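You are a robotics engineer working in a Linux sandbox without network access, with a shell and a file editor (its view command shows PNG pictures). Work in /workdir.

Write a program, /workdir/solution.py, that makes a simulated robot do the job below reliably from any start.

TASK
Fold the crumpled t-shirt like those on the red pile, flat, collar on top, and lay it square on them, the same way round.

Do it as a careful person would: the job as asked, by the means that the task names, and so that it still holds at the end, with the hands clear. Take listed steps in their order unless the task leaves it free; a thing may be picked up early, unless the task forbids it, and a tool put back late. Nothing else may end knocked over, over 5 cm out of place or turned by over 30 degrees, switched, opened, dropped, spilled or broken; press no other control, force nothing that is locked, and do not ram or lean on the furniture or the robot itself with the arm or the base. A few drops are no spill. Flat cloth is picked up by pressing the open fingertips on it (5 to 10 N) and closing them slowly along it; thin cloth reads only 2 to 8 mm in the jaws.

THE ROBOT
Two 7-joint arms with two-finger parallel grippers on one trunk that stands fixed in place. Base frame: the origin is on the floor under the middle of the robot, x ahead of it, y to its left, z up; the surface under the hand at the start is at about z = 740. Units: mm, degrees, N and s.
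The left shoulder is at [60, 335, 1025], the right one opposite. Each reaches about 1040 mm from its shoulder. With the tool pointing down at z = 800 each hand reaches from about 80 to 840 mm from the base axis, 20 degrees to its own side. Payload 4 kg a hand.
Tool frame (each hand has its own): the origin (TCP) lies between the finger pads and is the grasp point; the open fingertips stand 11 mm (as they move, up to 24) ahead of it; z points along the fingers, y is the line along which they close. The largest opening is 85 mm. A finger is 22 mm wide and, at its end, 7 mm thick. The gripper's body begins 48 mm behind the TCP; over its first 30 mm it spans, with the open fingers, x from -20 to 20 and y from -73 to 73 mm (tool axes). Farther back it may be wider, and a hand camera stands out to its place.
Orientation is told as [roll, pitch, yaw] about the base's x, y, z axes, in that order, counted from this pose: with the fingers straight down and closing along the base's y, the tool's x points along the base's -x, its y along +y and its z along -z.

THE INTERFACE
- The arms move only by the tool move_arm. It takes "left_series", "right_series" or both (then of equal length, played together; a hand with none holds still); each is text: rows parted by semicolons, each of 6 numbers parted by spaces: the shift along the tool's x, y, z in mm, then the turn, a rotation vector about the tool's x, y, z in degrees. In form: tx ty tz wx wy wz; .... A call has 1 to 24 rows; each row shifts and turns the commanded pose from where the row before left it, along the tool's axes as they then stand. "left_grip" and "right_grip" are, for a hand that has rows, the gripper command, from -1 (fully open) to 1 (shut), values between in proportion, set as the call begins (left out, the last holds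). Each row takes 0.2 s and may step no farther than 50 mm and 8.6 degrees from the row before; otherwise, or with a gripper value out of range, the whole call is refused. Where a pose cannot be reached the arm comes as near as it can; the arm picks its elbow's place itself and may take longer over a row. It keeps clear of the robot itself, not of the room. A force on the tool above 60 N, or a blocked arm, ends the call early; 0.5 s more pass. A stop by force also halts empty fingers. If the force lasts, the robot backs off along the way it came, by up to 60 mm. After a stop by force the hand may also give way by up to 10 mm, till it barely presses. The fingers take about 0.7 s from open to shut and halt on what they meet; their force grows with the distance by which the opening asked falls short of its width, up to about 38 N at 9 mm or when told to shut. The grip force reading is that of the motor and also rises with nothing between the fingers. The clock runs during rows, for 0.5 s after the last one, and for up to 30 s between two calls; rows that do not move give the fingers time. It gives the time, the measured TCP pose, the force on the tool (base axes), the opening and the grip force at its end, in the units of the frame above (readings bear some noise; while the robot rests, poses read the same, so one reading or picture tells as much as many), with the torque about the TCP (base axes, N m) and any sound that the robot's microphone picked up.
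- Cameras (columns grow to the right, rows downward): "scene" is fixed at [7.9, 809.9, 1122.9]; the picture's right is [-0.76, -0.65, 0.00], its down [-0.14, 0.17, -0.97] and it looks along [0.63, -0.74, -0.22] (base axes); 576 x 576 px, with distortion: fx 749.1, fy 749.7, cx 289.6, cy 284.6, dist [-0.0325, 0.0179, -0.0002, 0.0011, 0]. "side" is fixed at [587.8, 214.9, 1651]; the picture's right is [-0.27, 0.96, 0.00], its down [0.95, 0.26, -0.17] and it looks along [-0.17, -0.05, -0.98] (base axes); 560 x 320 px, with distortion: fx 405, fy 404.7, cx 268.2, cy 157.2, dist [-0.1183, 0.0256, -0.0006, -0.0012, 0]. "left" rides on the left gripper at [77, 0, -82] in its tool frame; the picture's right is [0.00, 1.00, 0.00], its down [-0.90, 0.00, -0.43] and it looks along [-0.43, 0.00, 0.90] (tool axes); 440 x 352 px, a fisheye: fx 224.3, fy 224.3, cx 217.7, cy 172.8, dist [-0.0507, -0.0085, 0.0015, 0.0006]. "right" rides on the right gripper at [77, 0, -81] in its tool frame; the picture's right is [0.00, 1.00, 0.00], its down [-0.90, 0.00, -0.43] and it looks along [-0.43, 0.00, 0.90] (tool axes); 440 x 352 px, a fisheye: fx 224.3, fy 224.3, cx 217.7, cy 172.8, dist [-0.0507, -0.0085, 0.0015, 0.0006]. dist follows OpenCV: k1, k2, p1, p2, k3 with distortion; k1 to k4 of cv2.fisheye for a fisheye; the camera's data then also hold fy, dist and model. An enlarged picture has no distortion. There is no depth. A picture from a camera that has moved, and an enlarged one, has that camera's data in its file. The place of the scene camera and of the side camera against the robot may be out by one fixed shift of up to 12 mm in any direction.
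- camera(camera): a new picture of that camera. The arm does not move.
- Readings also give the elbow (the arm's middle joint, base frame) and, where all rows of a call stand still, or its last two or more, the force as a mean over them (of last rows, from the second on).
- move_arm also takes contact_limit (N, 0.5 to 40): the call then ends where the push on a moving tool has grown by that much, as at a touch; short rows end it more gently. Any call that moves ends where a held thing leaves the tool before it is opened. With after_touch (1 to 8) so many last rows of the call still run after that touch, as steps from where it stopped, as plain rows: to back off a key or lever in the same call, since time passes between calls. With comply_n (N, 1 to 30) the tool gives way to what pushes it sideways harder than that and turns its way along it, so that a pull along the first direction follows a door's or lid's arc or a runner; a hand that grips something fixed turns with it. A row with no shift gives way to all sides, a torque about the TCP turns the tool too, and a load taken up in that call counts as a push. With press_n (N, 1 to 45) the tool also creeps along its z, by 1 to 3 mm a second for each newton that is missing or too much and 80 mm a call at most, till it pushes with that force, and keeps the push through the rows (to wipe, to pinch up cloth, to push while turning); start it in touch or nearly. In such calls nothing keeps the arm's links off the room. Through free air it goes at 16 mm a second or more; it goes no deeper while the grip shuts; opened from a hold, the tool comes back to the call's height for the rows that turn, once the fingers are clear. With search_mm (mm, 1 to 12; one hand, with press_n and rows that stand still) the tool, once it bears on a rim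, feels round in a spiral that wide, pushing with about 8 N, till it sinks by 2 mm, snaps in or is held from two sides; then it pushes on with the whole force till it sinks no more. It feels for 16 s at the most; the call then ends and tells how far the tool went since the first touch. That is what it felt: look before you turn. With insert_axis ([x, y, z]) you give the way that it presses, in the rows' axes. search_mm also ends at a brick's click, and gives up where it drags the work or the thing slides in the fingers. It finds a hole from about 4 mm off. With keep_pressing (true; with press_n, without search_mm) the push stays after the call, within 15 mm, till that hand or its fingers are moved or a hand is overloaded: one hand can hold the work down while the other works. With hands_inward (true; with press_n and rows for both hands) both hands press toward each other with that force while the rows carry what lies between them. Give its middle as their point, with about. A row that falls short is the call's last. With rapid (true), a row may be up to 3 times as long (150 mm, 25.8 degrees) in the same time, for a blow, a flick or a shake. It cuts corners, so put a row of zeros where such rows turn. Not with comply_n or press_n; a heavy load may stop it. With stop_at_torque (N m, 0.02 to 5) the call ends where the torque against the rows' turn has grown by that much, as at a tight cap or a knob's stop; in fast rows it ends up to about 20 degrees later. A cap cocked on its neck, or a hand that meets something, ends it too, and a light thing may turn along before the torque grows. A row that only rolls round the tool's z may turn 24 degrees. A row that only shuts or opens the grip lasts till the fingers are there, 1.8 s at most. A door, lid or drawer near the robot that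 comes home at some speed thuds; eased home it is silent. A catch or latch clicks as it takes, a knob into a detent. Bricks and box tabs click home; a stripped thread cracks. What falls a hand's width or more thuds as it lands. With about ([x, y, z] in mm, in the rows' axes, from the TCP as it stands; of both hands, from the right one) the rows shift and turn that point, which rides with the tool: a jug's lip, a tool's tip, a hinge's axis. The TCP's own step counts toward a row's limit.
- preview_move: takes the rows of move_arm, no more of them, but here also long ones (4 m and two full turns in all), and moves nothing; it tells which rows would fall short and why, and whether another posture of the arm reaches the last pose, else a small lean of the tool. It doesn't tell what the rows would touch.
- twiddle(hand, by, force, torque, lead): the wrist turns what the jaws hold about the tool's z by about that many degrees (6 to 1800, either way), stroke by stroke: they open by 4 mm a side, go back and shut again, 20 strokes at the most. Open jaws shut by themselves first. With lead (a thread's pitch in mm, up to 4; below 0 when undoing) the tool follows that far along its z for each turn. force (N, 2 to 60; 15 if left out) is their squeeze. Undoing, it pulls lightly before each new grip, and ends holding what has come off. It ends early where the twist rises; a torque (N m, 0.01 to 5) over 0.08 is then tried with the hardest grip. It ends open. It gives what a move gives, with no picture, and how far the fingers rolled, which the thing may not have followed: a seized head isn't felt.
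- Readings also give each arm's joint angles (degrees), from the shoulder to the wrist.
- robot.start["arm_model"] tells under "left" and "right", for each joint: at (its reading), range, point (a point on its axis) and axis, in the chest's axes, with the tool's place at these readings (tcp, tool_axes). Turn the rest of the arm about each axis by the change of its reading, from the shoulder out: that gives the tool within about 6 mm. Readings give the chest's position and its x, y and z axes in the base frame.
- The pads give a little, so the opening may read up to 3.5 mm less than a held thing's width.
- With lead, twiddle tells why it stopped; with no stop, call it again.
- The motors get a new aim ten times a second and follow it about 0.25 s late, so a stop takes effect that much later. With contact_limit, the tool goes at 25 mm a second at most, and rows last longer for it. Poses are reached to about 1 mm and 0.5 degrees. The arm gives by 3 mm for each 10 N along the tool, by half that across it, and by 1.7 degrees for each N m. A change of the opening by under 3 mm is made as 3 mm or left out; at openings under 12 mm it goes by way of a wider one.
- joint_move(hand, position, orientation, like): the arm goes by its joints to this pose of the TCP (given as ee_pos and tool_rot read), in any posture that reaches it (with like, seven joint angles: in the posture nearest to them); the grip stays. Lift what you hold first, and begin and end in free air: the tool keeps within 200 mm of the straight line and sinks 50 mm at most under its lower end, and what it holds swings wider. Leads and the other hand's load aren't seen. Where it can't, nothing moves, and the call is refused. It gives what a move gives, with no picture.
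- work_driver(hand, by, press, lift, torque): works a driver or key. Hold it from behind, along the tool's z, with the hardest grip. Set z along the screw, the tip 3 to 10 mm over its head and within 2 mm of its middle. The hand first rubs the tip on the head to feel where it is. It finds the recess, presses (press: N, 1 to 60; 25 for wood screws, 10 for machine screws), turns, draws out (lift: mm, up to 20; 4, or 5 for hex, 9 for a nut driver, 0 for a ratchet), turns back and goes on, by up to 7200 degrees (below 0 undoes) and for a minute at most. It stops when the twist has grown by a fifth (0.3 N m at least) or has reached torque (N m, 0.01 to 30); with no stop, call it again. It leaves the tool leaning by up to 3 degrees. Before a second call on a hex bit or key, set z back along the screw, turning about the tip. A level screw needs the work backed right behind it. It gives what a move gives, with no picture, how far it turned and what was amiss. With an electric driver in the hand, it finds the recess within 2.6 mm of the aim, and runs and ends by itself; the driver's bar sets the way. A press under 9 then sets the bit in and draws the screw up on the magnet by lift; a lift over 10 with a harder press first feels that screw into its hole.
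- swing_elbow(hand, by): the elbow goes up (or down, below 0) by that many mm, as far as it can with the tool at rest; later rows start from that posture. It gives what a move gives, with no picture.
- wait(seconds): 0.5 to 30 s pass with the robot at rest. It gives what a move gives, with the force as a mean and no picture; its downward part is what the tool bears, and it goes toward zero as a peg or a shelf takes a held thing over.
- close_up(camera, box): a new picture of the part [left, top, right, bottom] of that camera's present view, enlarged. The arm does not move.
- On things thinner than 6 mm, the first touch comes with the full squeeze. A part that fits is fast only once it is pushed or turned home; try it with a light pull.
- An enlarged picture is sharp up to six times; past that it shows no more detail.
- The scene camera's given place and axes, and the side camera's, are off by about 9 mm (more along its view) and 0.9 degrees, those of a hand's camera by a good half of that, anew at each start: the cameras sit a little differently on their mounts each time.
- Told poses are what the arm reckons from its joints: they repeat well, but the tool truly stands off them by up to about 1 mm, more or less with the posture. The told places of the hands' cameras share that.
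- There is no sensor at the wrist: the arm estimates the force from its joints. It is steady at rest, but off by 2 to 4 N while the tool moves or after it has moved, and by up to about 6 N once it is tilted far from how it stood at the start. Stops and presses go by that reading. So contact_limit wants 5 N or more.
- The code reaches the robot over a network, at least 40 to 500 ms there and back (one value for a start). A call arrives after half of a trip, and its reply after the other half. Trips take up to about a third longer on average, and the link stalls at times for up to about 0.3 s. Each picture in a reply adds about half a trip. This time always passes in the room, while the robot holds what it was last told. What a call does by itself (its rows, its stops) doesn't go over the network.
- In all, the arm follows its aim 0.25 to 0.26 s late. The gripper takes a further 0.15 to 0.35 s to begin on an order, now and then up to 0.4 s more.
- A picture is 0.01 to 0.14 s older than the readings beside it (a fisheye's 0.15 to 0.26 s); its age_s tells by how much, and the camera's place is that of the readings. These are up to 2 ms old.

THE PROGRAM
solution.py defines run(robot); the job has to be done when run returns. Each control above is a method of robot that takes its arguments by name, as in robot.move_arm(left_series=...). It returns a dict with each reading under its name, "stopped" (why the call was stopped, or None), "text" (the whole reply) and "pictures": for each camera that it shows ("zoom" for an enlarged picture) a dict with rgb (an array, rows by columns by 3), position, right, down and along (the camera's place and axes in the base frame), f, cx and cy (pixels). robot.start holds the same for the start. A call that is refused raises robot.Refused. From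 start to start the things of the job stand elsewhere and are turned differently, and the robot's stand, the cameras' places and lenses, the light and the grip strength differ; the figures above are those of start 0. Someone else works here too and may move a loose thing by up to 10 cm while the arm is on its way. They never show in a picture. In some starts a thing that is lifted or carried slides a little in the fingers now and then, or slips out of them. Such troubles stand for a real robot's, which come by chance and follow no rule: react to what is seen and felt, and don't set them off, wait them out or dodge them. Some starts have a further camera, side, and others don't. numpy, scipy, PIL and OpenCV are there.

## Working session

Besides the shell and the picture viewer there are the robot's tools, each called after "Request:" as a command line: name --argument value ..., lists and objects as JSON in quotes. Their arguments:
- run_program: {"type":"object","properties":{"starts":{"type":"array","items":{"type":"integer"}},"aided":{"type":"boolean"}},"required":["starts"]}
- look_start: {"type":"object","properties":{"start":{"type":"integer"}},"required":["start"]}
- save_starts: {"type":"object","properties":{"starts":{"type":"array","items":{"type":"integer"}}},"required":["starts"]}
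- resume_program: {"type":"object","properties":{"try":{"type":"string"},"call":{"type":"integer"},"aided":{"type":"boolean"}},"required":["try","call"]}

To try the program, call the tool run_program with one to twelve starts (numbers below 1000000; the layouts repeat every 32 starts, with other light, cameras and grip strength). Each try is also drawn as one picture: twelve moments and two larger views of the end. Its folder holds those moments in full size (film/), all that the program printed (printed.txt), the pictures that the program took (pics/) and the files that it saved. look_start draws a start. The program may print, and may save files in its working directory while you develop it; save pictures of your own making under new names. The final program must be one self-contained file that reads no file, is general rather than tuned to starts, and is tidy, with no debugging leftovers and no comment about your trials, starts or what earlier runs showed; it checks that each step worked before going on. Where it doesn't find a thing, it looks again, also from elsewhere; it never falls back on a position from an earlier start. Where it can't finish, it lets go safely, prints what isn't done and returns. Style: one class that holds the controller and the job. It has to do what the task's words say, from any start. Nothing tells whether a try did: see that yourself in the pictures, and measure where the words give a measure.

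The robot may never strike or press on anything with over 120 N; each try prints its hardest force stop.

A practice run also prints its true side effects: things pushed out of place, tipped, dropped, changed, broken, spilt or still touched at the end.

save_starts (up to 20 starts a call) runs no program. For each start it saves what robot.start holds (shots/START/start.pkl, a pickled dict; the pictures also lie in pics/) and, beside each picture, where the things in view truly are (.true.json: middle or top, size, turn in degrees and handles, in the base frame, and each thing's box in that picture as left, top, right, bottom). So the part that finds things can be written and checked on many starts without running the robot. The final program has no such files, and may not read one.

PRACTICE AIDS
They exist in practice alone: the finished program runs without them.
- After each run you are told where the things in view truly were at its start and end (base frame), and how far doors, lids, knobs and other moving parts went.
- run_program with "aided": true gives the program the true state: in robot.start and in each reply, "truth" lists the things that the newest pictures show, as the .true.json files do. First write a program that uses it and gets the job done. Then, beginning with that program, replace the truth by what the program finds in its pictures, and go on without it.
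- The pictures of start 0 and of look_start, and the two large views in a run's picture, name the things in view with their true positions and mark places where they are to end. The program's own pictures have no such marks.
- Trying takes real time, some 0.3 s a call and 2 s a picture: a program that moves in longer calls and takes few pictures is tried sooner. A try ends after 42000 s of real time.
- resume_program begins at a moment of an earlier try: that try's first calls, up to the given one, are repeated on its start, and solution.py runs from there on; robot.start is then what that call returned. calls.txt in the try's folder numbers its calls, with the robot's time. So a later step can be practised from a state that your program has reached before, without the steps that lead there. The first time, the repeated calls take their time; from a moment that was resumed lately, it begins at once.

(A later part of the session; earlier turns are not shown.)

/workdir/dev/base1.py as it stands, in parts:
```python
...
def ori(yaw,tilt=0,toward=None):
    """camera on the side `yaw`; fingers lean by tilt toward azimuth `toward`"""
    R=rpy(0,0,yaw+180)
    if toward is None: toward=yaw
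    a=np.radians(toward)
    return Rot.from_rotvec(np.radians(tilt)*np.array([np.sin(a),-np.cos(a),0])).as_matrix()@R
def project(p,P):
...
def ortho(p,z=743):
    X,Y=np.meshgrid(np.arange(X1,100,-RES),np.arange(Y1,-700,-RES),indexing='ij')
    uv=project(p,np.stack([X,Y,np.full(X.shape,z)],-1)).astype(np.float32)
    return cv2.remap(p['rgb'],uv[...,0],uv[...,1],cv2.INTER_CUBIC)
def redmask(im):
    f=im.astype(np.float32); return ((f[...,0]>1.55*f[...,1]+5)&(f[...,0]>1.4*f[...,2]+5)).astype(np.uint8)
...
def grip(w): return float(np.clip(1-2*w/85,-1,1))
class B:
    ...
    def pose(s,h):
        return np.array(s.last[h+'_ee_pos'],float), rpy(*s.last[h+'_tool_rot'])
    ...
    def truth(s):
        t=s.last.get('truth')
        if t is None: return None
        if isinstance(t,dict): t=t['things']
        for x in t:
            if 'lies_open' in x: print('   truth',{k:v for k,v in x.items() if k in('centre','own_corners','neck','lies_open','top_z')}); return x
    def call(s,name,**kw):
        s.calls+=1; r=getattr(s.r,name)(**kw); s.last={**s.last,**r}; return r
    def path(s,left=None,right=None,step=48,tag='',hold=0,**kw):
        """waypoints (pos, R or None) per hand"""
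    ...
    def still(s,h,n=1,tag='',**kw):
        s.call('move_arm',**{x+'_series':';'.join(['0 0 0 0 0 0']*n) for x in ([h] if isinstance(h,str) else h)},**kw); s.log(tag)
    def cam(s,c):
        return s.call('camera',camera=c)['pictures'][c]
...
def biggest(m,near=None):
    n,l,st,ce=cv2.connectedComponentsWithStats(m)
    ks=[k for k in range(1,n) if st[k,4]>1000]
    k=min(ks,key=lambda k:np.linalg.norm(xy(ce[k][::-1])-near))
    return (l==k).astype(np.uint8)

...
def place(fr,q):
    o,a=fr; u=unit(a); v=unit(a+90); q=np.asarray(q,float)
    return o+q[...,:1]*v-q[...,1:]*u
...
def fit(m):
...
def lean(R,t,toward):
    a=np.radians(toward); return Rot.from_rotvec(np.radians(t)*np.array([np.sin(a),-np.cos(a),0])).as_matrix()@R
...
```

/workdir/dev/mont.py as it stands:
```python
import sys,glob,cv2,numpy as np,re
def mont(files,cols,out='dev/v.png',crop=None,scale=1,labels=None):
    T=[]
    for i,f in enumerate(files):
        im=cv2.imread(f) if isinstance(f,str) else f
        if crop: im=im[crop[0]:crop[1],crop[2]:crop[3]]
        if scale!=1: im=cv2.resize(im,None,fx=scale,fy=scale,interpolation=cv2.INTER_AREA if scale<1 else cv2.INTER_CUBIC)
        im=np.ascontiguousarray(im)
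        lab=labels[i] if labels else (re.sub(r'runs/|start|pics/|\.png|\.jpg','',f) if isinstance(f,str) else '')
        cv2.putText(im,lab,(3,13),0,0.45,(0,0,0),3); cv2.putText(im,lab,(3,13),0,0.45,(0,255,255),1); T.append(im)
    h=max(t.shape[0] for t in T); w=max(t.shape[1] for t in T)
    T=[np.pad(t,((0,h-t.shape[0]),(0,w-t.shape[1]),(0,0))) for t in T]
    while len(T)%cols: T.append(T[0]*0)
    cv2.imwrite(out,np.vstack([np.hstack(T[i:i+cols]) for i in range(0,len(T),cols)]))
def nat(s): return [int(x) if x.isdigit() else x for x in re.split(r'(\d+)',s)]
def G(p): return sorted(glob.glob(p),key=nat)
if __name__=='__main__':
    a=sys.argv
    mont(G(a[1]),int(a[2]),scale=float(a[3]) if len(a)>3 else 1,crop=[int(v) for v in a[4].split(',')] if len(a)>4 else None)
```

View /workdir/dev/tab.png

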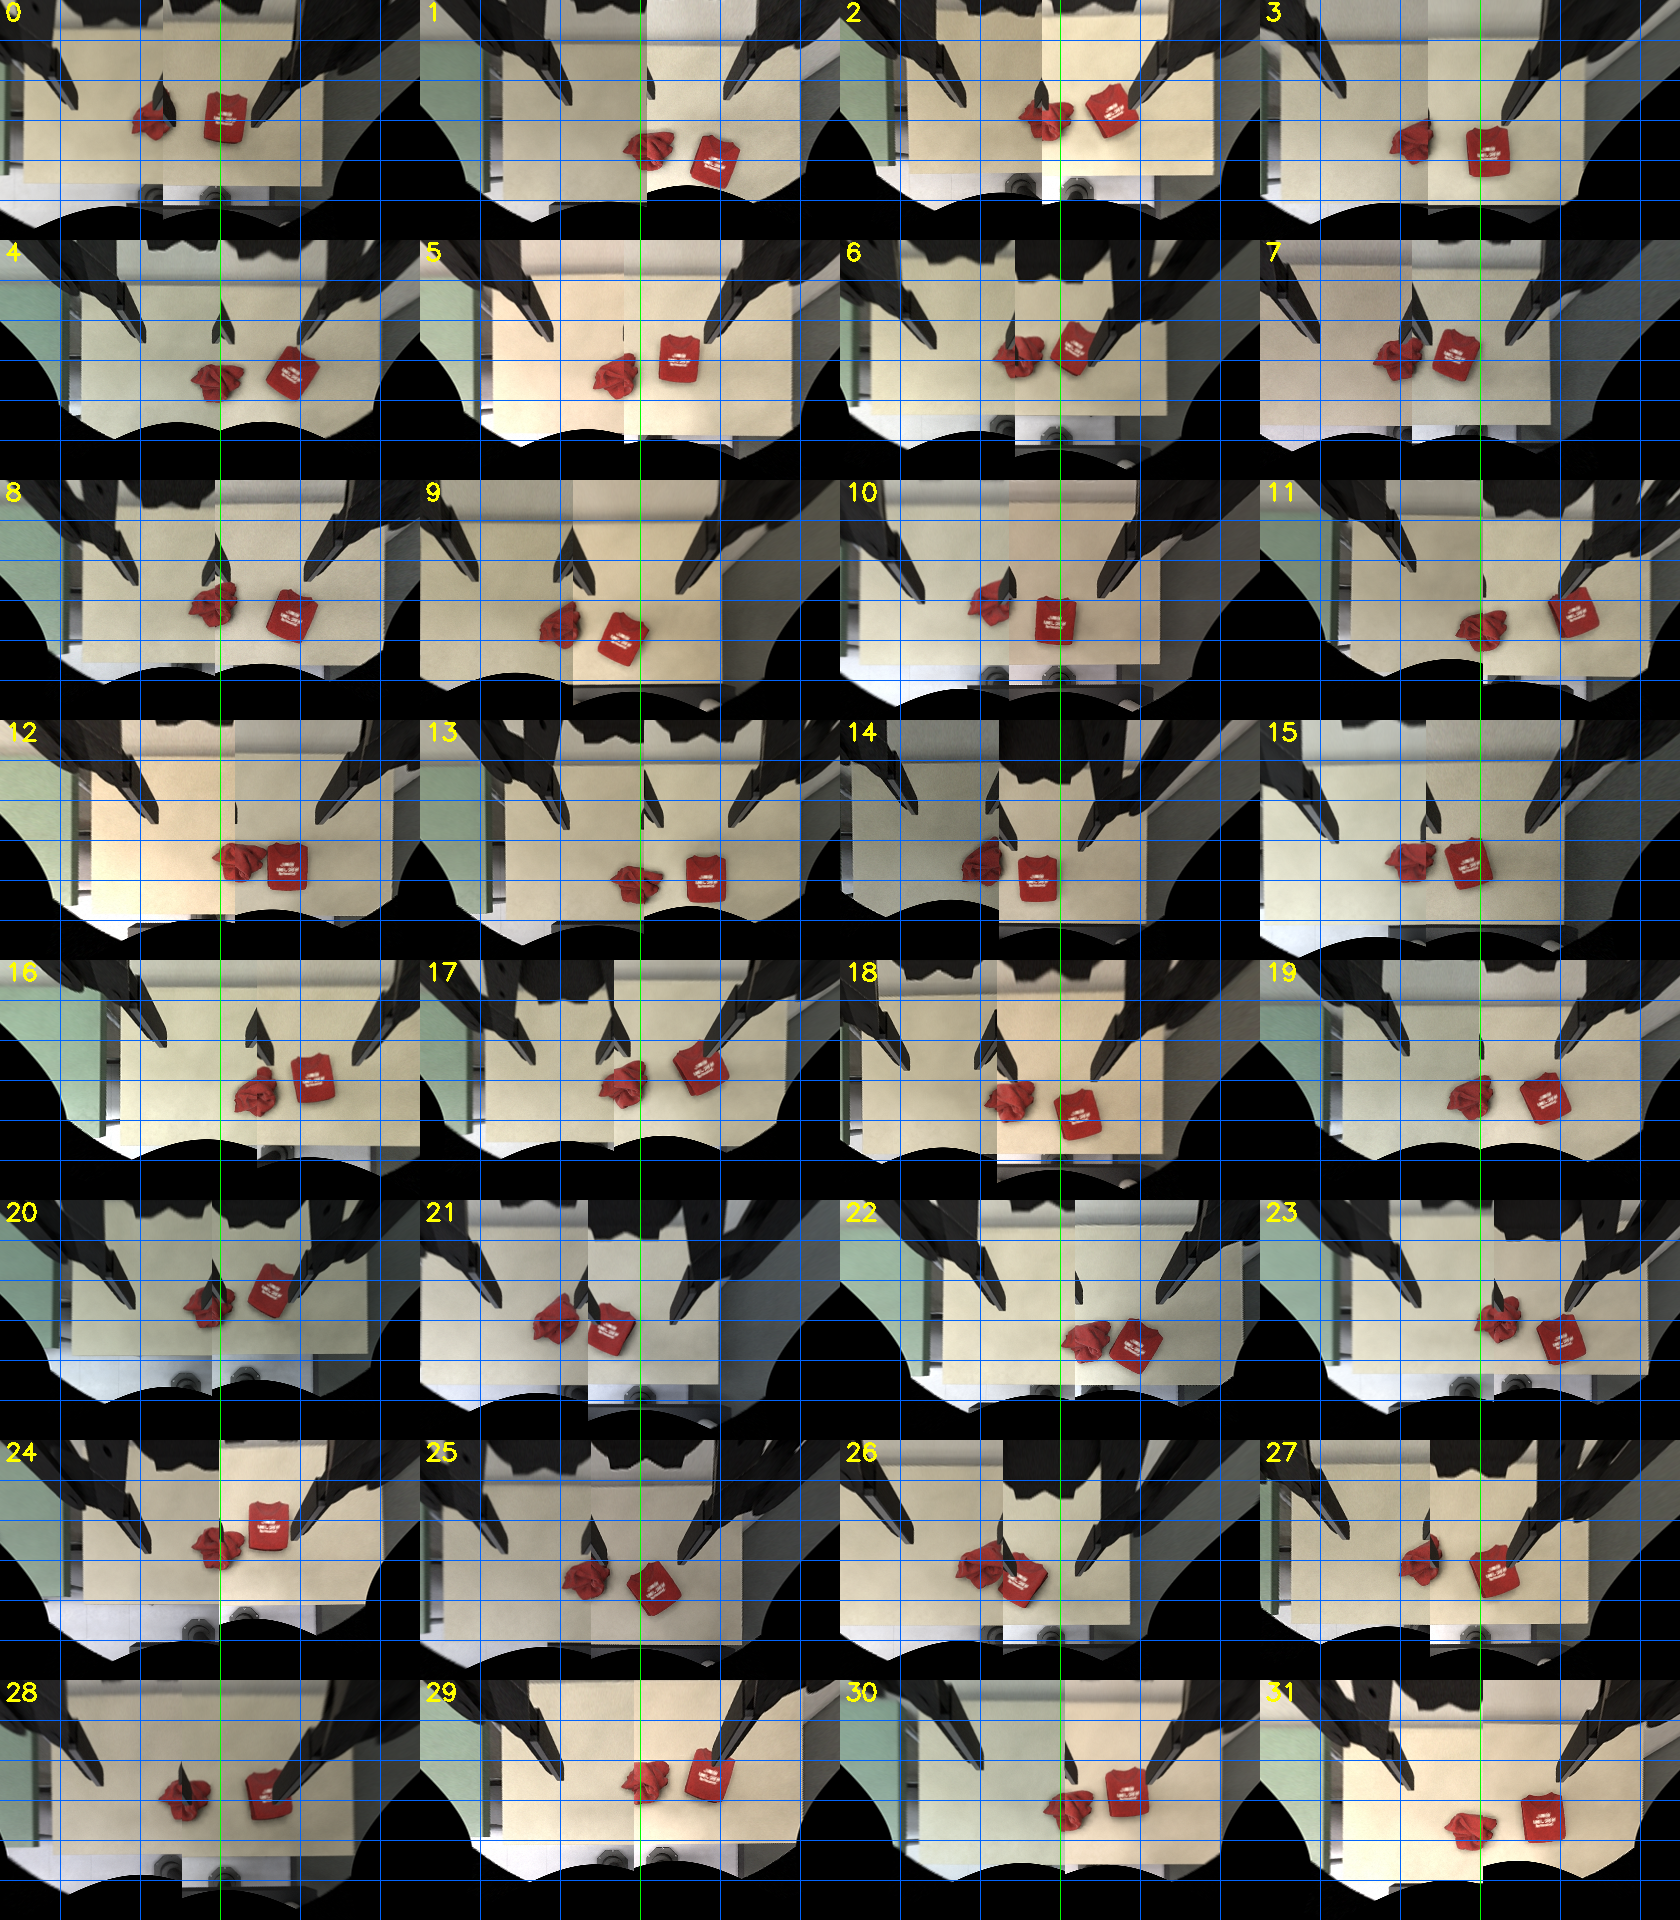

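```bash
cd /workdir; cat >> dev/base1.py <<'E'
def tp(tip,R):
    tip=np.array(tip,float); return (tip-R[:,2]*24+[0,0,11*abs(R[2,0])+4*abs(R[2,1])],R)
def tipof(b,h):
    p,R=b.pose(h); return p+24*R[:,2]-[0,0,11*abs(R[2,0])+4*abs(R[2,1])]
def pinch2(b,G,w=34,z=740.,press=None,up=70):
    """G: hand -> (xy,R)"""
    b.path(**{h:[tp([*g,z+up],R)] for h,(g,R) in G.items()},tag='pre',**F,**{h+'_grip':grip(w) for h in G})
    b.path(**{h:[tp([*g,z+12],R),tp([*g,z-0.5],R)] for h,(g,R) in G.items()},tag='down')
    b.still(list(G),1,tag='shut',**({'press_n':press} if press else {}),**{h+'_grip':1 for h in G})
    return all(b.last[h+'_width']>0.6 for h in G)
def arc(b,T,hk=0.85,zend=750,n=10,step=48):
    """T: hand -> (target xy, R)"""
    W={}
    for h,(q,R1) in T.items():
        t0=tipof(b,h); R=b.pose(h)[1]; w=Rot.from_matrix(R1@R.T).as_rotvec(); d=np.linalg.norm(q-t0[:2])/2; W[h]=[]
        for k in range(1,n+1):
            a=np.pi*k/n; s=(1-np.cos(a))/2; s=0.7*s+0.3*k/n
            W[h].append(tp([*(t0[:2]+(q-t0[:2])*s),t0[2]+hk*d*np.sin(a)+(zend-t0[2])*k/n],Rot.from_rotvec(w*k/n).as_matrix()@R))
    b.path(**W,tag='fold',step=step)
def letgo(b,hs,then,w=30):
    b.still(hs,1,**{h+'_grip':grip(w) for h in hs},tag='open')
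    b.path(**{h:[(b.pose(h)[0]-b.pose(h)[1][:,2]*30+[0,0,70],None)]+([then[h]] if h in then else []) for h in hs},tag='up',**F,hold=1)
def shot(b,h,name,P,half=260,z=743,res=1):
    p=b.cam(h) if not hasattr(b,'camo') or True else None
    P=np.array([*P[:2],z]); c=project(p,P+np.array([[i,j,0] for i in(-half,0,half) for j in(-half,0,half)]))
    box=[int(max(0,c[:,0].min())),int(max(0,c[:,1].min())),int(min(440,c[:,0].max())),int(min(352,c[:,1].max()))]
    q=b.call('close_up',camera=h,box=box)['pictures']['zoom']
    X,Y=np.meshgrid(P[0]+np.arange(half,-half,-res),P[1]+np.arange(half,-half,-res),indexing='ij')
    uv=project(q,np.stack([X,Y,np.full(X.shape,z)],-1)).astype(np.float32)
    b.n+=1; cv2.imwrite(f's{b.n:02d}_{name}.png',cv2.remap(q['rgb'],uv[...,0],uv[...,1],cv2.INTER_CUBIC)[:,:,::-1]); b.truth(); return ortho(q)
E
cat > dev/exp.py <<'E'
def run(robot):
    b=B(robot); BOTH=['left','right']; yc=104
    VIEW=([480,yc+30,1200],ori(0,15)); PARK=([380,-380,1100],ori(0,0)); LP=([400,520,1100],ori(0,0))
    o=shot(b,'left','flat',[520,yc]); fr=fit(biggest(redmask(o),np.array([520,yc]))); a=fr[1]
    def side(s,line=96):
        far,near=('left','right') if s>0 else ('right','left')
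        Q={far:np.array([219,106]),near:np.array([136,372])}
        pinch2(b,{far:(place(fr,Q[far]*[s,1]),ori(a+s*90,0)),near:(place(fr,Q[near]*[s,1]),ori(a+s*90,30))})
        arc(b,{h:(place(fr,(s*(2*line-Q[h][0]),Q[h][1])),ori(a+s*90,30 if h==far else 50)) for h in Q})
    side(1); letgo(b,BOTH,{'left':VIEW,'right':PARK}); shot(b,'left','L',[520,yc])
    b.path(left=[([380,300,1000],ori(-45,10))],tag='park',**F)
    side(-1); letgo(b,BOTH,{'left':([380,300,1000],ori(-45,10)),'right':PARK}); b.path(left=[VIEW],tag='view',**F,hold=1); shot(b,'left','R',[520,yc])
E
cat dev/base1.py dev/exp.py > solution.py
```

```text
(no output)
```

Request:
resume_program --try "006_start8" --call 28 --aided true

```text
start 8: the program ran to its end; ended at 115 s after 20 calls; force stops 0; side effects: none; picture: runs/008_start8/film.png
truly, at the start (base frame, mm): red kids t-shirt middle [578.0, 24.0, 766.0], its own corners (two of the hem, then the upper outer ends) [[596.0, 18.0, 741.0], [559.0, 74.0, 741.0], [536.0, 109.0, 745.0], [648.0, -47.0, 741.0]], the middle of its top edge [572.0, 138.0, 741.0], 24% lying open; folded kids t-shirt middle [520.0, -338.0, 771.0], turned -112.0 degrees; folded kids t-shirt middle [529.0, -334.0, 750.0], turned -115.0 degrees
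truly, at the end (base frame, mm): red kids t-shirt middle [505.0, 85.0, 752.0], its own corners (two of the hem, then the upper outer ends) [[369.0, -4.0, 765.0], [355.0, 133.0, 761.0], [604.0, 82.0, 768.0], [602.0, 2.0, 769.0]], the middle of its top edge [698.0, 99.0, 742.0], 42% lying open; folded kids t-shirt middle [520.0, -338.0, 771.0], turned -112.0 degrees; folded kids t-shirt middle [529.0, -334.0, 750.0], turned -115.0 degrees
```

```bash
cd /workdir; cut -c1-330 runs/008_start8/log.txt; python3 dev/mont.py 'runs/008*/s0*.png' 3 1
```

```text
   truth {'centre': [516.0, 104.0, 744.0], 'top_z': 771.0, 'own_corners': [[360.0, -42.0, 765.0], [347.0, 254.0, 768.0], [631.0, 338.0, 746.0], [613.0, -133.0, 750.0]], 'lies_open': 0.9, 'neck': [714.0, 97.0, 742.0]}
fit [717.87732376  91.3494468  -11.47979088] 0.826870858669281
[   3.1] #3 t=75.5 pre (6 rows) stop=None l:[623.3, 313.6, 834.8] [0.0, -0.1, -93.0] F[-0.2, -1.1, -0.4] w35.6 q[19, 48, 33, 78, -28, 61, -67] r:[355.1, 233.9, 836.0] [0.0, 29.9, -93.1] F[0.9, 1.3, 1.6] w33.7 q[48, 43, -11, 93, -24, 19, 54]
[  12.1] #4 t=77.3 down (3 rows) stop=None l:[622.8, 315.8, 765.4] [-0.1, -0.1, -93.0] F[-1.7, -2.4, 4.2] w34.0 q[17, 54, 31, 81, -31, 53, -65] r:[352.1, 234.8, 768.6] [0.1, 30.2, -93.0] F[0.5, 0.6, 2.9] w33.7 q[45, 51, -16, 95, -24, 9, 57]
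[  92.4] #5 t=82.9 shut stop=None l:[622.7, 315.8, 766.4] [-0.2, -0.1, -92.8] F[-2.2, -2.0, 5.9] w4.9 q[18, 54, 31, 81, -31, 53, -65] r:[351.8, 234.8, 769.5] [0.4, 30.2, -92.5] F[1.3, 0.4, 4.6] w5.2 q[45, 51, -16, 95, -24, 9, 57]
[ 136.1] #6 t=85.5 fold (10 rows) stop=None l:[609.7, 57.1, 773.3] [0.2, 30.6, -92.7] F[-1.7, -0.6, 2.5] w4.9 q[51, 75, 46, 41, -17, 86, -113] r:[348.9, 147.3, 772.6] [0.1, 50.1, -92.9] F[2.6, 1.3, 2.4] w4.9 q[6, 69, -51, 120, -5, -23, 72]
[ 166.2] #7 t=87.6 open stop=None l:[609.7, 58.5, 772.2] [0.4, 30.1, -92.6] F[-0.9, -1.7, 2.9] w29.5 q[51, 75, 46, 42, -17, 85, -113] r:[348.7, 147.1, 772.0] [-0.6, 50.1, -93.5] F[1.8, 1.6, 2.0] w29.5 q[6, 69, -51, 120, -5, -23, 72]
[ 182.4] #8 t=90.9 up (7 rows) stop=None l:[481.8, 134.0, 1200.6] [0.0, 15.1, 179.8] F[-1.2, -1.8, -0.3] w29.5 q[28, 11, -1, 66, 7, 88, -29] r:[378.6, -378.4, 1100.1] [0.1, 0.0, 180.0] F[-0.4, 2.1, 0.8] w30.1 q[-48, 3, -41, 94, 2, 83, 6]
   truth {'centre': [508.0, 67.0, 747.0], 'top_z': 785.0, 'own_corners': [[360.0, -43.0, 763.0], [356.0, 136.0, 761.0], [610.0, 93.0, 773.0], [612.0, -131.0, 750.0]], 'lies_open': 0.63, 'neck': [706.0, 107.0, 742.0]}
[ 185.0] #11 t=93.3 park (3 rows) stop=None l:[377.8, 299.4, 999.9] [0.2, 9.7, 135.2] F[-1.6, -1.6, 0.6] w29.5 q[7, 0, 9, 116, -8, 57, 50] r:[378.8, -378.7, 1100.1] [0.1, 0.0, -180.0] F[-1.6, 1.9, 0.9] w30.1 q[-48, 3, -41, 94, 2, 83, 6]
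[ 187.0] #12 t=96.7 pre (4 rows) stop=None l:[340.5, -13.5, 836.9] [0.0, 29.8, 87.3] F[-1.3, 0.9, -0.2] w33.7 q[12, 33, -28, 124, -47, 13, 103] r:[602.3, -123.2, 834.9] [-0.2, 0.1, 86.9] F[-0.5, 1.7, 1.0] w34.0 q[40, 52, 40, 74, -34, 65, -90]
[ 191.5] #13 t=97.9 down (3 rows) stop=None l:[340.8, -14.4, 767.5] [-0.2, 30.3, 86.9] F[-0.9, -1.1, 6.2] w33.7 q[4, 49, -40, 125, -45, -3, 109] r:[600.7, -122.1, 765.4] [0.1, -0.2, 87.5] F[-1.3, 1.0, 3.2] w34.0 q[39, 57, 36, 77, -37, 57, -87]
[ 268.8] #14 t=103.4 shut stop=None l:[340.8, -14.0, 768.3] [-0.3, 30.2, 86.9] F[-1.3, -0.9, 9.2] w4.0 q[5, 49, -39, 125, -45, -3, 109] r:[601.3, -122.1, 766.4] [-0.1, -0.1, 87.3] F[-0.1, 1.6, 5.5] w3.6 q[39, 57, 36, 77, -37, 57, -88]
[ 302.4] #15 t=107.3 fold (10 rows) stop=None l:[343.3, 51.7, 797.9] [0.1, 43.8, 87.2] F[-1.5, 0.4, 0.9] w4.0 q[-25, 60, -55, 133, -31, -3, 116] r:[607.2, 42.4, 867.1] [-0.2, 18.0, 87.3] F[-1.1, 0.8, 0.9] w3.6 q[41, 78, 45, 1, -30, 112, -128]
      ! right hand out of reach, approached as far as the arm can: row 7 (row 7: joint 4 at its end (1 is at the shoulder); short by 33.0 mm and 3.0 degrees)
[ 311.4] #16 t=108.7 open stop=None l:[343.4, 51.7, 797.9] [0.1, 43.8, 87.2] F[-2.0, 0.5, 0.8] w30.1 q[-25, 60, -55, 133, -31, -3, 116] r:[607.3, 42.4, 867.2] [-0.2, 17.9, 87.3] F[-0.9, 0.9, 1.0] w29.5 q[41, 78, 45, 1, -30, 112, -128]
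[ 320.1] #17 t=110.9 up (6 rows) stop=None l:[344.2, 73.8, 889.5] [0.1, 43.8, 87.2] F[-1.9, 0.8, 0.3] w30.1 q[-33, 40, -58, 131, -33, 16, 109] r:[606.4, 43.1, 873.3] [-0.4, 17.8, 87.3] F[-0.5, 0.4, -0.5] w29.5 q[41, 77, 45, 1, -30, 112, -128]
      ! right hand out of reach, approached as far as the arm can: row 1 (row 1: joint 4 at its end (1 is at the shoulder); short by 93.0 mm and 0.0 degrees)
[ 322.4] #18 t=114.6 view (5 rows) stop=None l:[481.1, 133.7, 1199.3] [0.1, 14.8, -180.0] F[-0.9, -0.3, 0.7] w30.1 q[14, 13, -21, 66, 13, 89, -33] r:[606.2, 43.0, 873.4] [-0.4, 17.8, 87.3] F[-0.1, 1.1, -0.2] w29.5 q[41, 77, 45, 1, -30, 112, -128]
   truth {'centre': [505.0, 85.0, 752.0], 'top_z': 788.0, 'own_corners': [[369.0, -4.0, 765.0], [355.0, 133.0, 761.0], [604.0, 82.0, 768.0], [602.0, 2.0, 769.0]], 'lies_open': 0.42, 'neck': [698.0, 99.0, 742.0]}
```

View /workdir/dev/v.png

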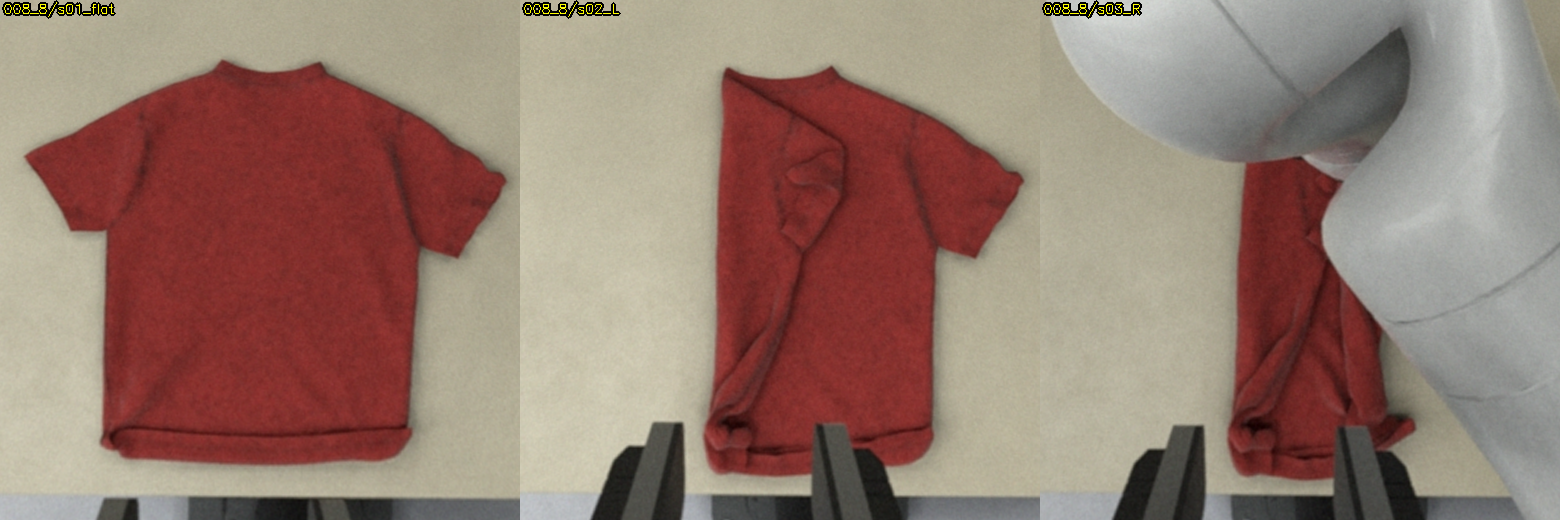

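View /workdir/runs/008_start8/film.png

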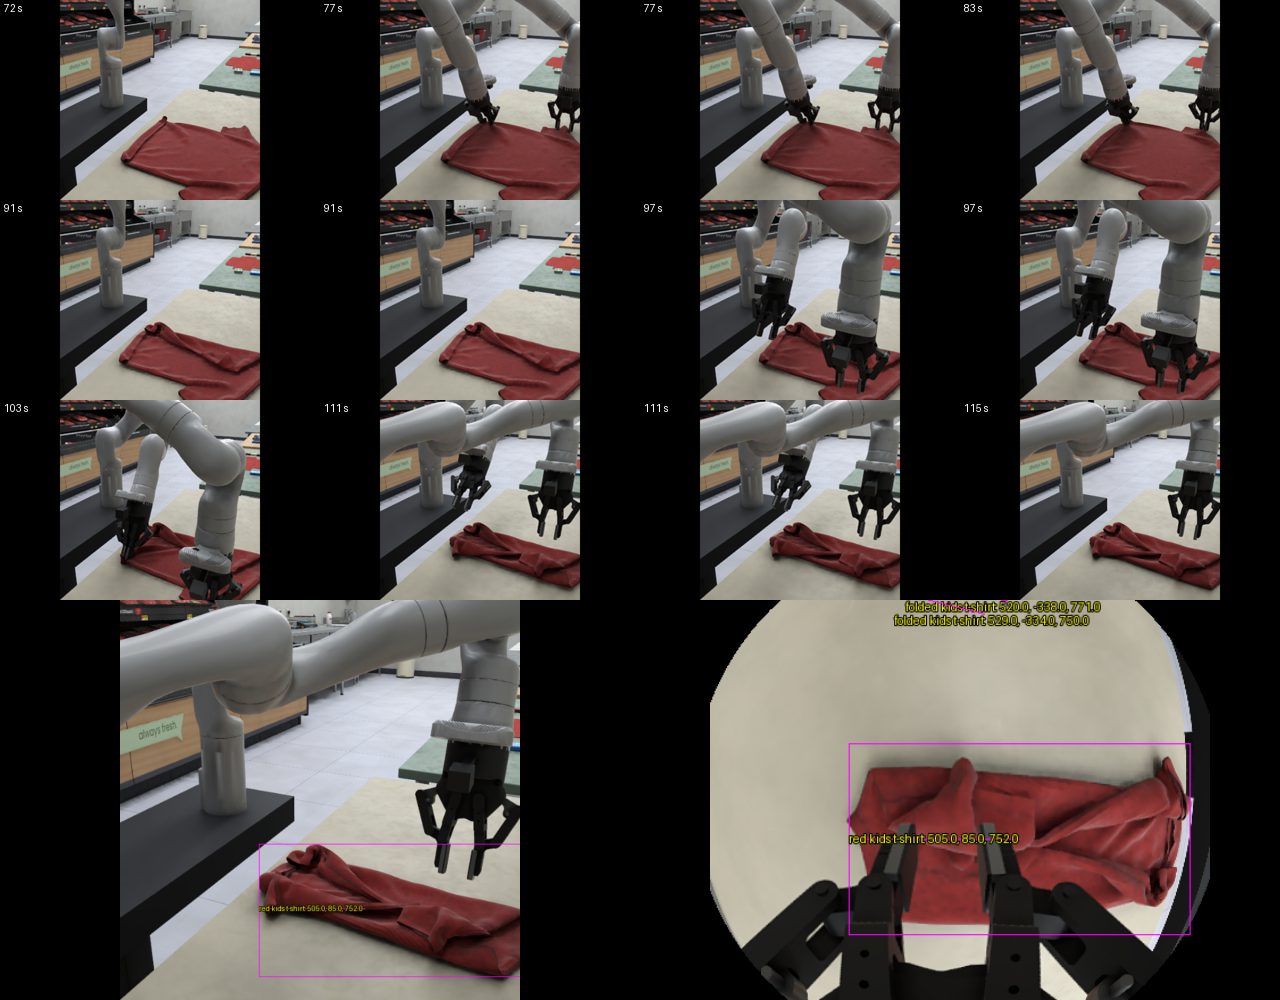

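```bash
cd /workdir; cat > dev/exp.py <<'E'
def run(robot):
    b=B(robot); BOTH=['left','right']; yc=104
    VIEW=([470,yc+30,1200],ori(0,17)); PARK=([380,-380,1100],ori(0,0)); LP=([400,520,1100],ori(0,0))
    fr=(np.array([717.9,91.3]),-2.9); a=fr[1]
    def side(s,fr,line=94):
        far,near=('left','right') if s>0 else ('right','left')
        Q={far:45,near:365}; R=ori(a,8)
        pinch2(b,{h:(place(fr,(s*line,Q[h])),R) for h in Q},w=30)
        W={h:[] for h in Q}
        for h in Q:
            y=Q[h]+(-4 if h==far else 4)
            for dx,z,roll in((-5,20,0),(-150,145,0),(-160,140,0),(-75,62,5),(0,6,20)):
                W[h].append(tp([*place(fr,(s*(line+dx),y)),740+z],lean(R,roll,a-s*90)))
        b.path(**W,step=28,tag='tuck')
    side(1,fr); letgo(b,BOTH,{'left':VIEW,'right':PARK},w=24); shot(b,'left','L',[520,yc])
    b.path(left=[([350,300,950],ori(0,8))],tag='park',**F)
    fr=(fr[0]+[0,10],a)
    side(-1,fr); letgo(b,BOTH,{'left':([380,300,1000],ori(0,10)),'right':PARK},w=24); b.path(left=[VIEW],tag='view',**F,hold=1); shot(b,'left','R',[520,yc])
E
cat dev/base1.py dev/exp.py > solution.py
```

```text
(no output)
```

Request:
resume_program --try "006_start8" --call 28 --aided true

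```text
start 8: the program ran to its end; ended at 116 s after 18 calls; force stops 0; side effects: none; picture: runs/009_start8/film.png
truly, at the start (base frame, mm): red kids t-shirt middle [578.0, 24.0, 766.0], its own corners (two of the hem, then the upper outer ends) [[596.0, 18.0, 741.0], [559.0, 74.0, 741.0], [536.0, 109.0, 745.0], [648.0, -47.0, 741.0]], the middle of its top edge [572.0, 138.0, 741.0], 24% lying open; folded kids t-shirt middle [520.0, -338.0, 771.0], turned -112.0 degrees; folded kids t-shirt middle [529.0, -334.0, 750.0], turned -115.0 degrees
truly, at the end (base frame, mm): red kids t-shirt middle [522.0, 129.0, 755.0], its own corners (two of the hem, then the upper outer ends) [[384.0, 90.0, 771.0], [369.0, 242.0, 751.0], [626.0, 154.0, 741.0], [615.0, 28.0, 748.0]], the middle of its top edge [720.0, 107.0, 742.0], 36% lying open
```

```bash
cd /workdir; cut -c1-330 runs/009_start8/log.txt; python3 dev/mont.py 'runs/009*/s0*.png' 3 1
```

```text
[   1.7] #1 t=75.3 pre (5 rows) stop=None l:[673.4, 186.1, 835.7] [0.0, 8.1, 177.1] F[-0.5, -1.0, -0.4] w29.5 q[22, 49, 17, 72, -15, 52, 0] r:[357.2, 203.6, 835.5] [-0.1, 8.2, 176.7] F[0.1, 1.8, 0.5] w30.4 q[71, 49, 12, 70, -2, 56, -64]
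[   5.6] #2 t=76.5 down (3 rows) stop=None l:[675.1, 187.6, 766.8] [0.0, 8.0, 177.1] F[-1.3, -0.8, 2.6] w29.5 q[21, 55, 15, 74, -16, 44, 0] r:[355.7, 204.3, 768.3] [-0.1, 7.9, 177.2] F[-0.5, -0.2, 5.2] w30.4 q[70, 55, 11, 73, -3, 49, -64]
[  59.8] #3 t=82.0 shut stop=None l:[675.4, 186.6, 767.3] [0.0, 8.0, 177.0] F[-1.5, -2.2, 4.4] w2.9 q[21, 55, 15, 74, -16, 45, 0] r:[355.5, 205.2, 768.8] [-0.2, 7.9, 177.1] F[0.5, 2.0, 6.7] w2.9 q[70, 55, 12, 73, -3, 49, -64]
[  95.5] #4 t=86.4 tuck (18 rows) stop=None l:[678.1, 196.6, 769.2] [20.0, 7.5, 179.9] F[-1.3, -0.1, 0.9] w2.3 q[2, 55, 0, 76, -29, 44, 19] r:[351.1, 210.7, 769.0] [20.5, 7.7, -179.8] F[-0.7, 0.7, 4.2] w2.3 q[72, 71, 14, 38, 1, 87, -67]
[ 106.3] #5 t=87.5 open stop=None l:[678.2, 196.3, 769.5] [20.0, 7.5, 179.9] F[-1.5, -0.4, 2.2] w23.6 q[2, 55, 0, 76, -29, 44, 19] r:[351.4, 211.6, 769.5] [20.3, 7.8, -179.8] F[0.3, 3.2, 3.4] w23.9 q[72, 71, 14, 37, 1, 87, -67]
[ 131.4] #6 t=94.1 up (7 rows) stop=None l:[471.6, 136.9, 1199.6] [0.2, 16.6, 180.0] F[-1.1, -1.3, -0.1] w23.6 q[0, 12, -42, 69, 18, 87, -38] r:[379.1, -379.2, 1097.9] [0.1, -0.4, 180.0] F[0.0, 1.4, 0.3] w23.6 q[26, 0, 36, 96, 0, 83, 10]
   truth {'centre': [520.0, 85.0, 748.0], 'top_z': 772.0, 'own_corners': [[368.0, -26.0, 760.0], [372.0, 244.0, 750.0], [625.0, 155.0, 741.0], [614.0, -122.0, 750.0]], 'lies_open': 0.68, 'neck': [716.0, 110.0, 742.0]}
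[ 133.9] #9 t=96.1 park (3 rows) stop=None l:[350.7, 300.2, 949.2] [-0.1, 8.3, 179.9] F[-0.7, -0.7, -0.1] w23.6 q[-22, 0, -29, 126, 1, 44, -7] r:[379.0, -379.3, 1098.1] [0.0, -0.3, 179.9] F[0.5, 1.9, 0.4] w23.6 q[26, 0, 36, 96, 0, 83, 10]
[ 135.7] #10 t=99.0 pre (5 rows) stop=None l:[345.0, 25.5, 835.6] [-0.1, 7.9, 177.5] F[-1.3, -1.8, 0.4] w29.5 q[38, 30, -17, 114, 27, 34, -72] r:[665.3, 9.7, 835.9] [0.1, 8.1, 177.2] F[-0.8, 1.4, -0.2] w30.4 q[41, 60, 27, 50, -20, 66, -23]
[ 141.8] #11 t=100.2 down (3 rows) stop=None l:[346.5, 25.7, 768.2] [0.0, 7.9, 177.0] F[-3.9, -0.4, 12.5] w29.5 q[43, 38, -10, 117, 33, 23, -78] r:[666.0, 9.7, 766.7] [0.0, 8.1, 177.2] F[-0.4, 1.0, 6.7] w30.8 q[41, 64, 27, 53, -23, 58, -22]
[ 236.1] #12 t=105.8 shut stop=None l:[346.8, 25.5, 769.0] [0.3, 8.4, 176.7] F[-2.0, -0.8, 10.8] w4.0 q[43, 37, -10, 117, 33, 22, -78] r:[665.5, 9.5, 767.3] [-0.3, 8.1, 177.1] F[-1.6, 0.6, 4.0] w3.6 q[41, 64, 26, 54, -23, 58, -22]
[ 297.7] #13 t=109.7 tuck (18 rows) stop=None l:[346.2, 135.0, 870.8] [-0.3, 7.7, 177.1] F[0.1, -1.6, -0.1] w3.6 q[19, 18, -23, 125, 22, 33, -57] r:[672.3, 110.2, 864.0] [0.2, 8.3, 177.1] F[-0.2, 0.8, 0.4] w3.6 q[39, 76, 36, 3, -30, 94, -39]
      ! right hand out of reach, approached as far as the arm can: row 6 (row 6: joint 4 at its end (1 is at the shoulder); short by 11.0 mm and 0.0 degrees)
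[ 314.3] #14 t=110.8 open stop=None l:[346.1, 135.0, 870.8] [-0.3, 7.7, 177.1] F[0.0, -1.6, 0.0] w23.6 q[19, 18, -23, 125, 22, 33, -57] r:[672.3, 110.1, 864.1] [0.2, 8.3, 177.1] F[0.0, 0.8, 0.5] w23.6 q[39, 76, 36, 3, -30, 94, -39]
[ 326.1] #15 t=114.3 up (7 rows) stop=None l:[342.3, 135.0, 970.6] [-0.3, 7.8, 177.2] F[0.4, -0.3, -0.6] w23.6 q[13, 7, -27, 115, 10, 52, -44] r:[669.4, 108.4, 888.1] [0.0, 8.5, 177.1] F[-0.6, 1.2, 0.2] w23.6 q[38, 75, 36, 1, -30, 96, -39]
      ! right hand out of reach, approached as far as the arm can: row 1 (row 1: joint 4 at its end (1 is at the shoulder); short by 75.0 mm and 0.0 degrees)
[ 327.5] #16 t=115.8 view (4 rows) stop=None l:[471.2, 135.0, 1199.3] [0.3, 16.7, 180.0] F[-1.3, -0.6, -0.3] w23.6 q[12, 10, -23, 70, 13, 86, -34] r:[669.5, 108.4, 888.2] [-0.1, 8.5, 177.1] F[0.6, 1.5, 0.5] w23.6 q[38, 75, 36, 1, -30, 96, -39]
   truth {'centre': [522.0, 129.0, 755.0], 'top_z': 796.0, 'own_corners': [[384.0, 90.0, 771.0], [369.0, 242.0, 751.0], [626.0, 154.0, 741.0], [615.0, 28.0, 748.0]], 'lies_open': 0.36, 'neck': [720.0, 107.0, 742.0]}
```

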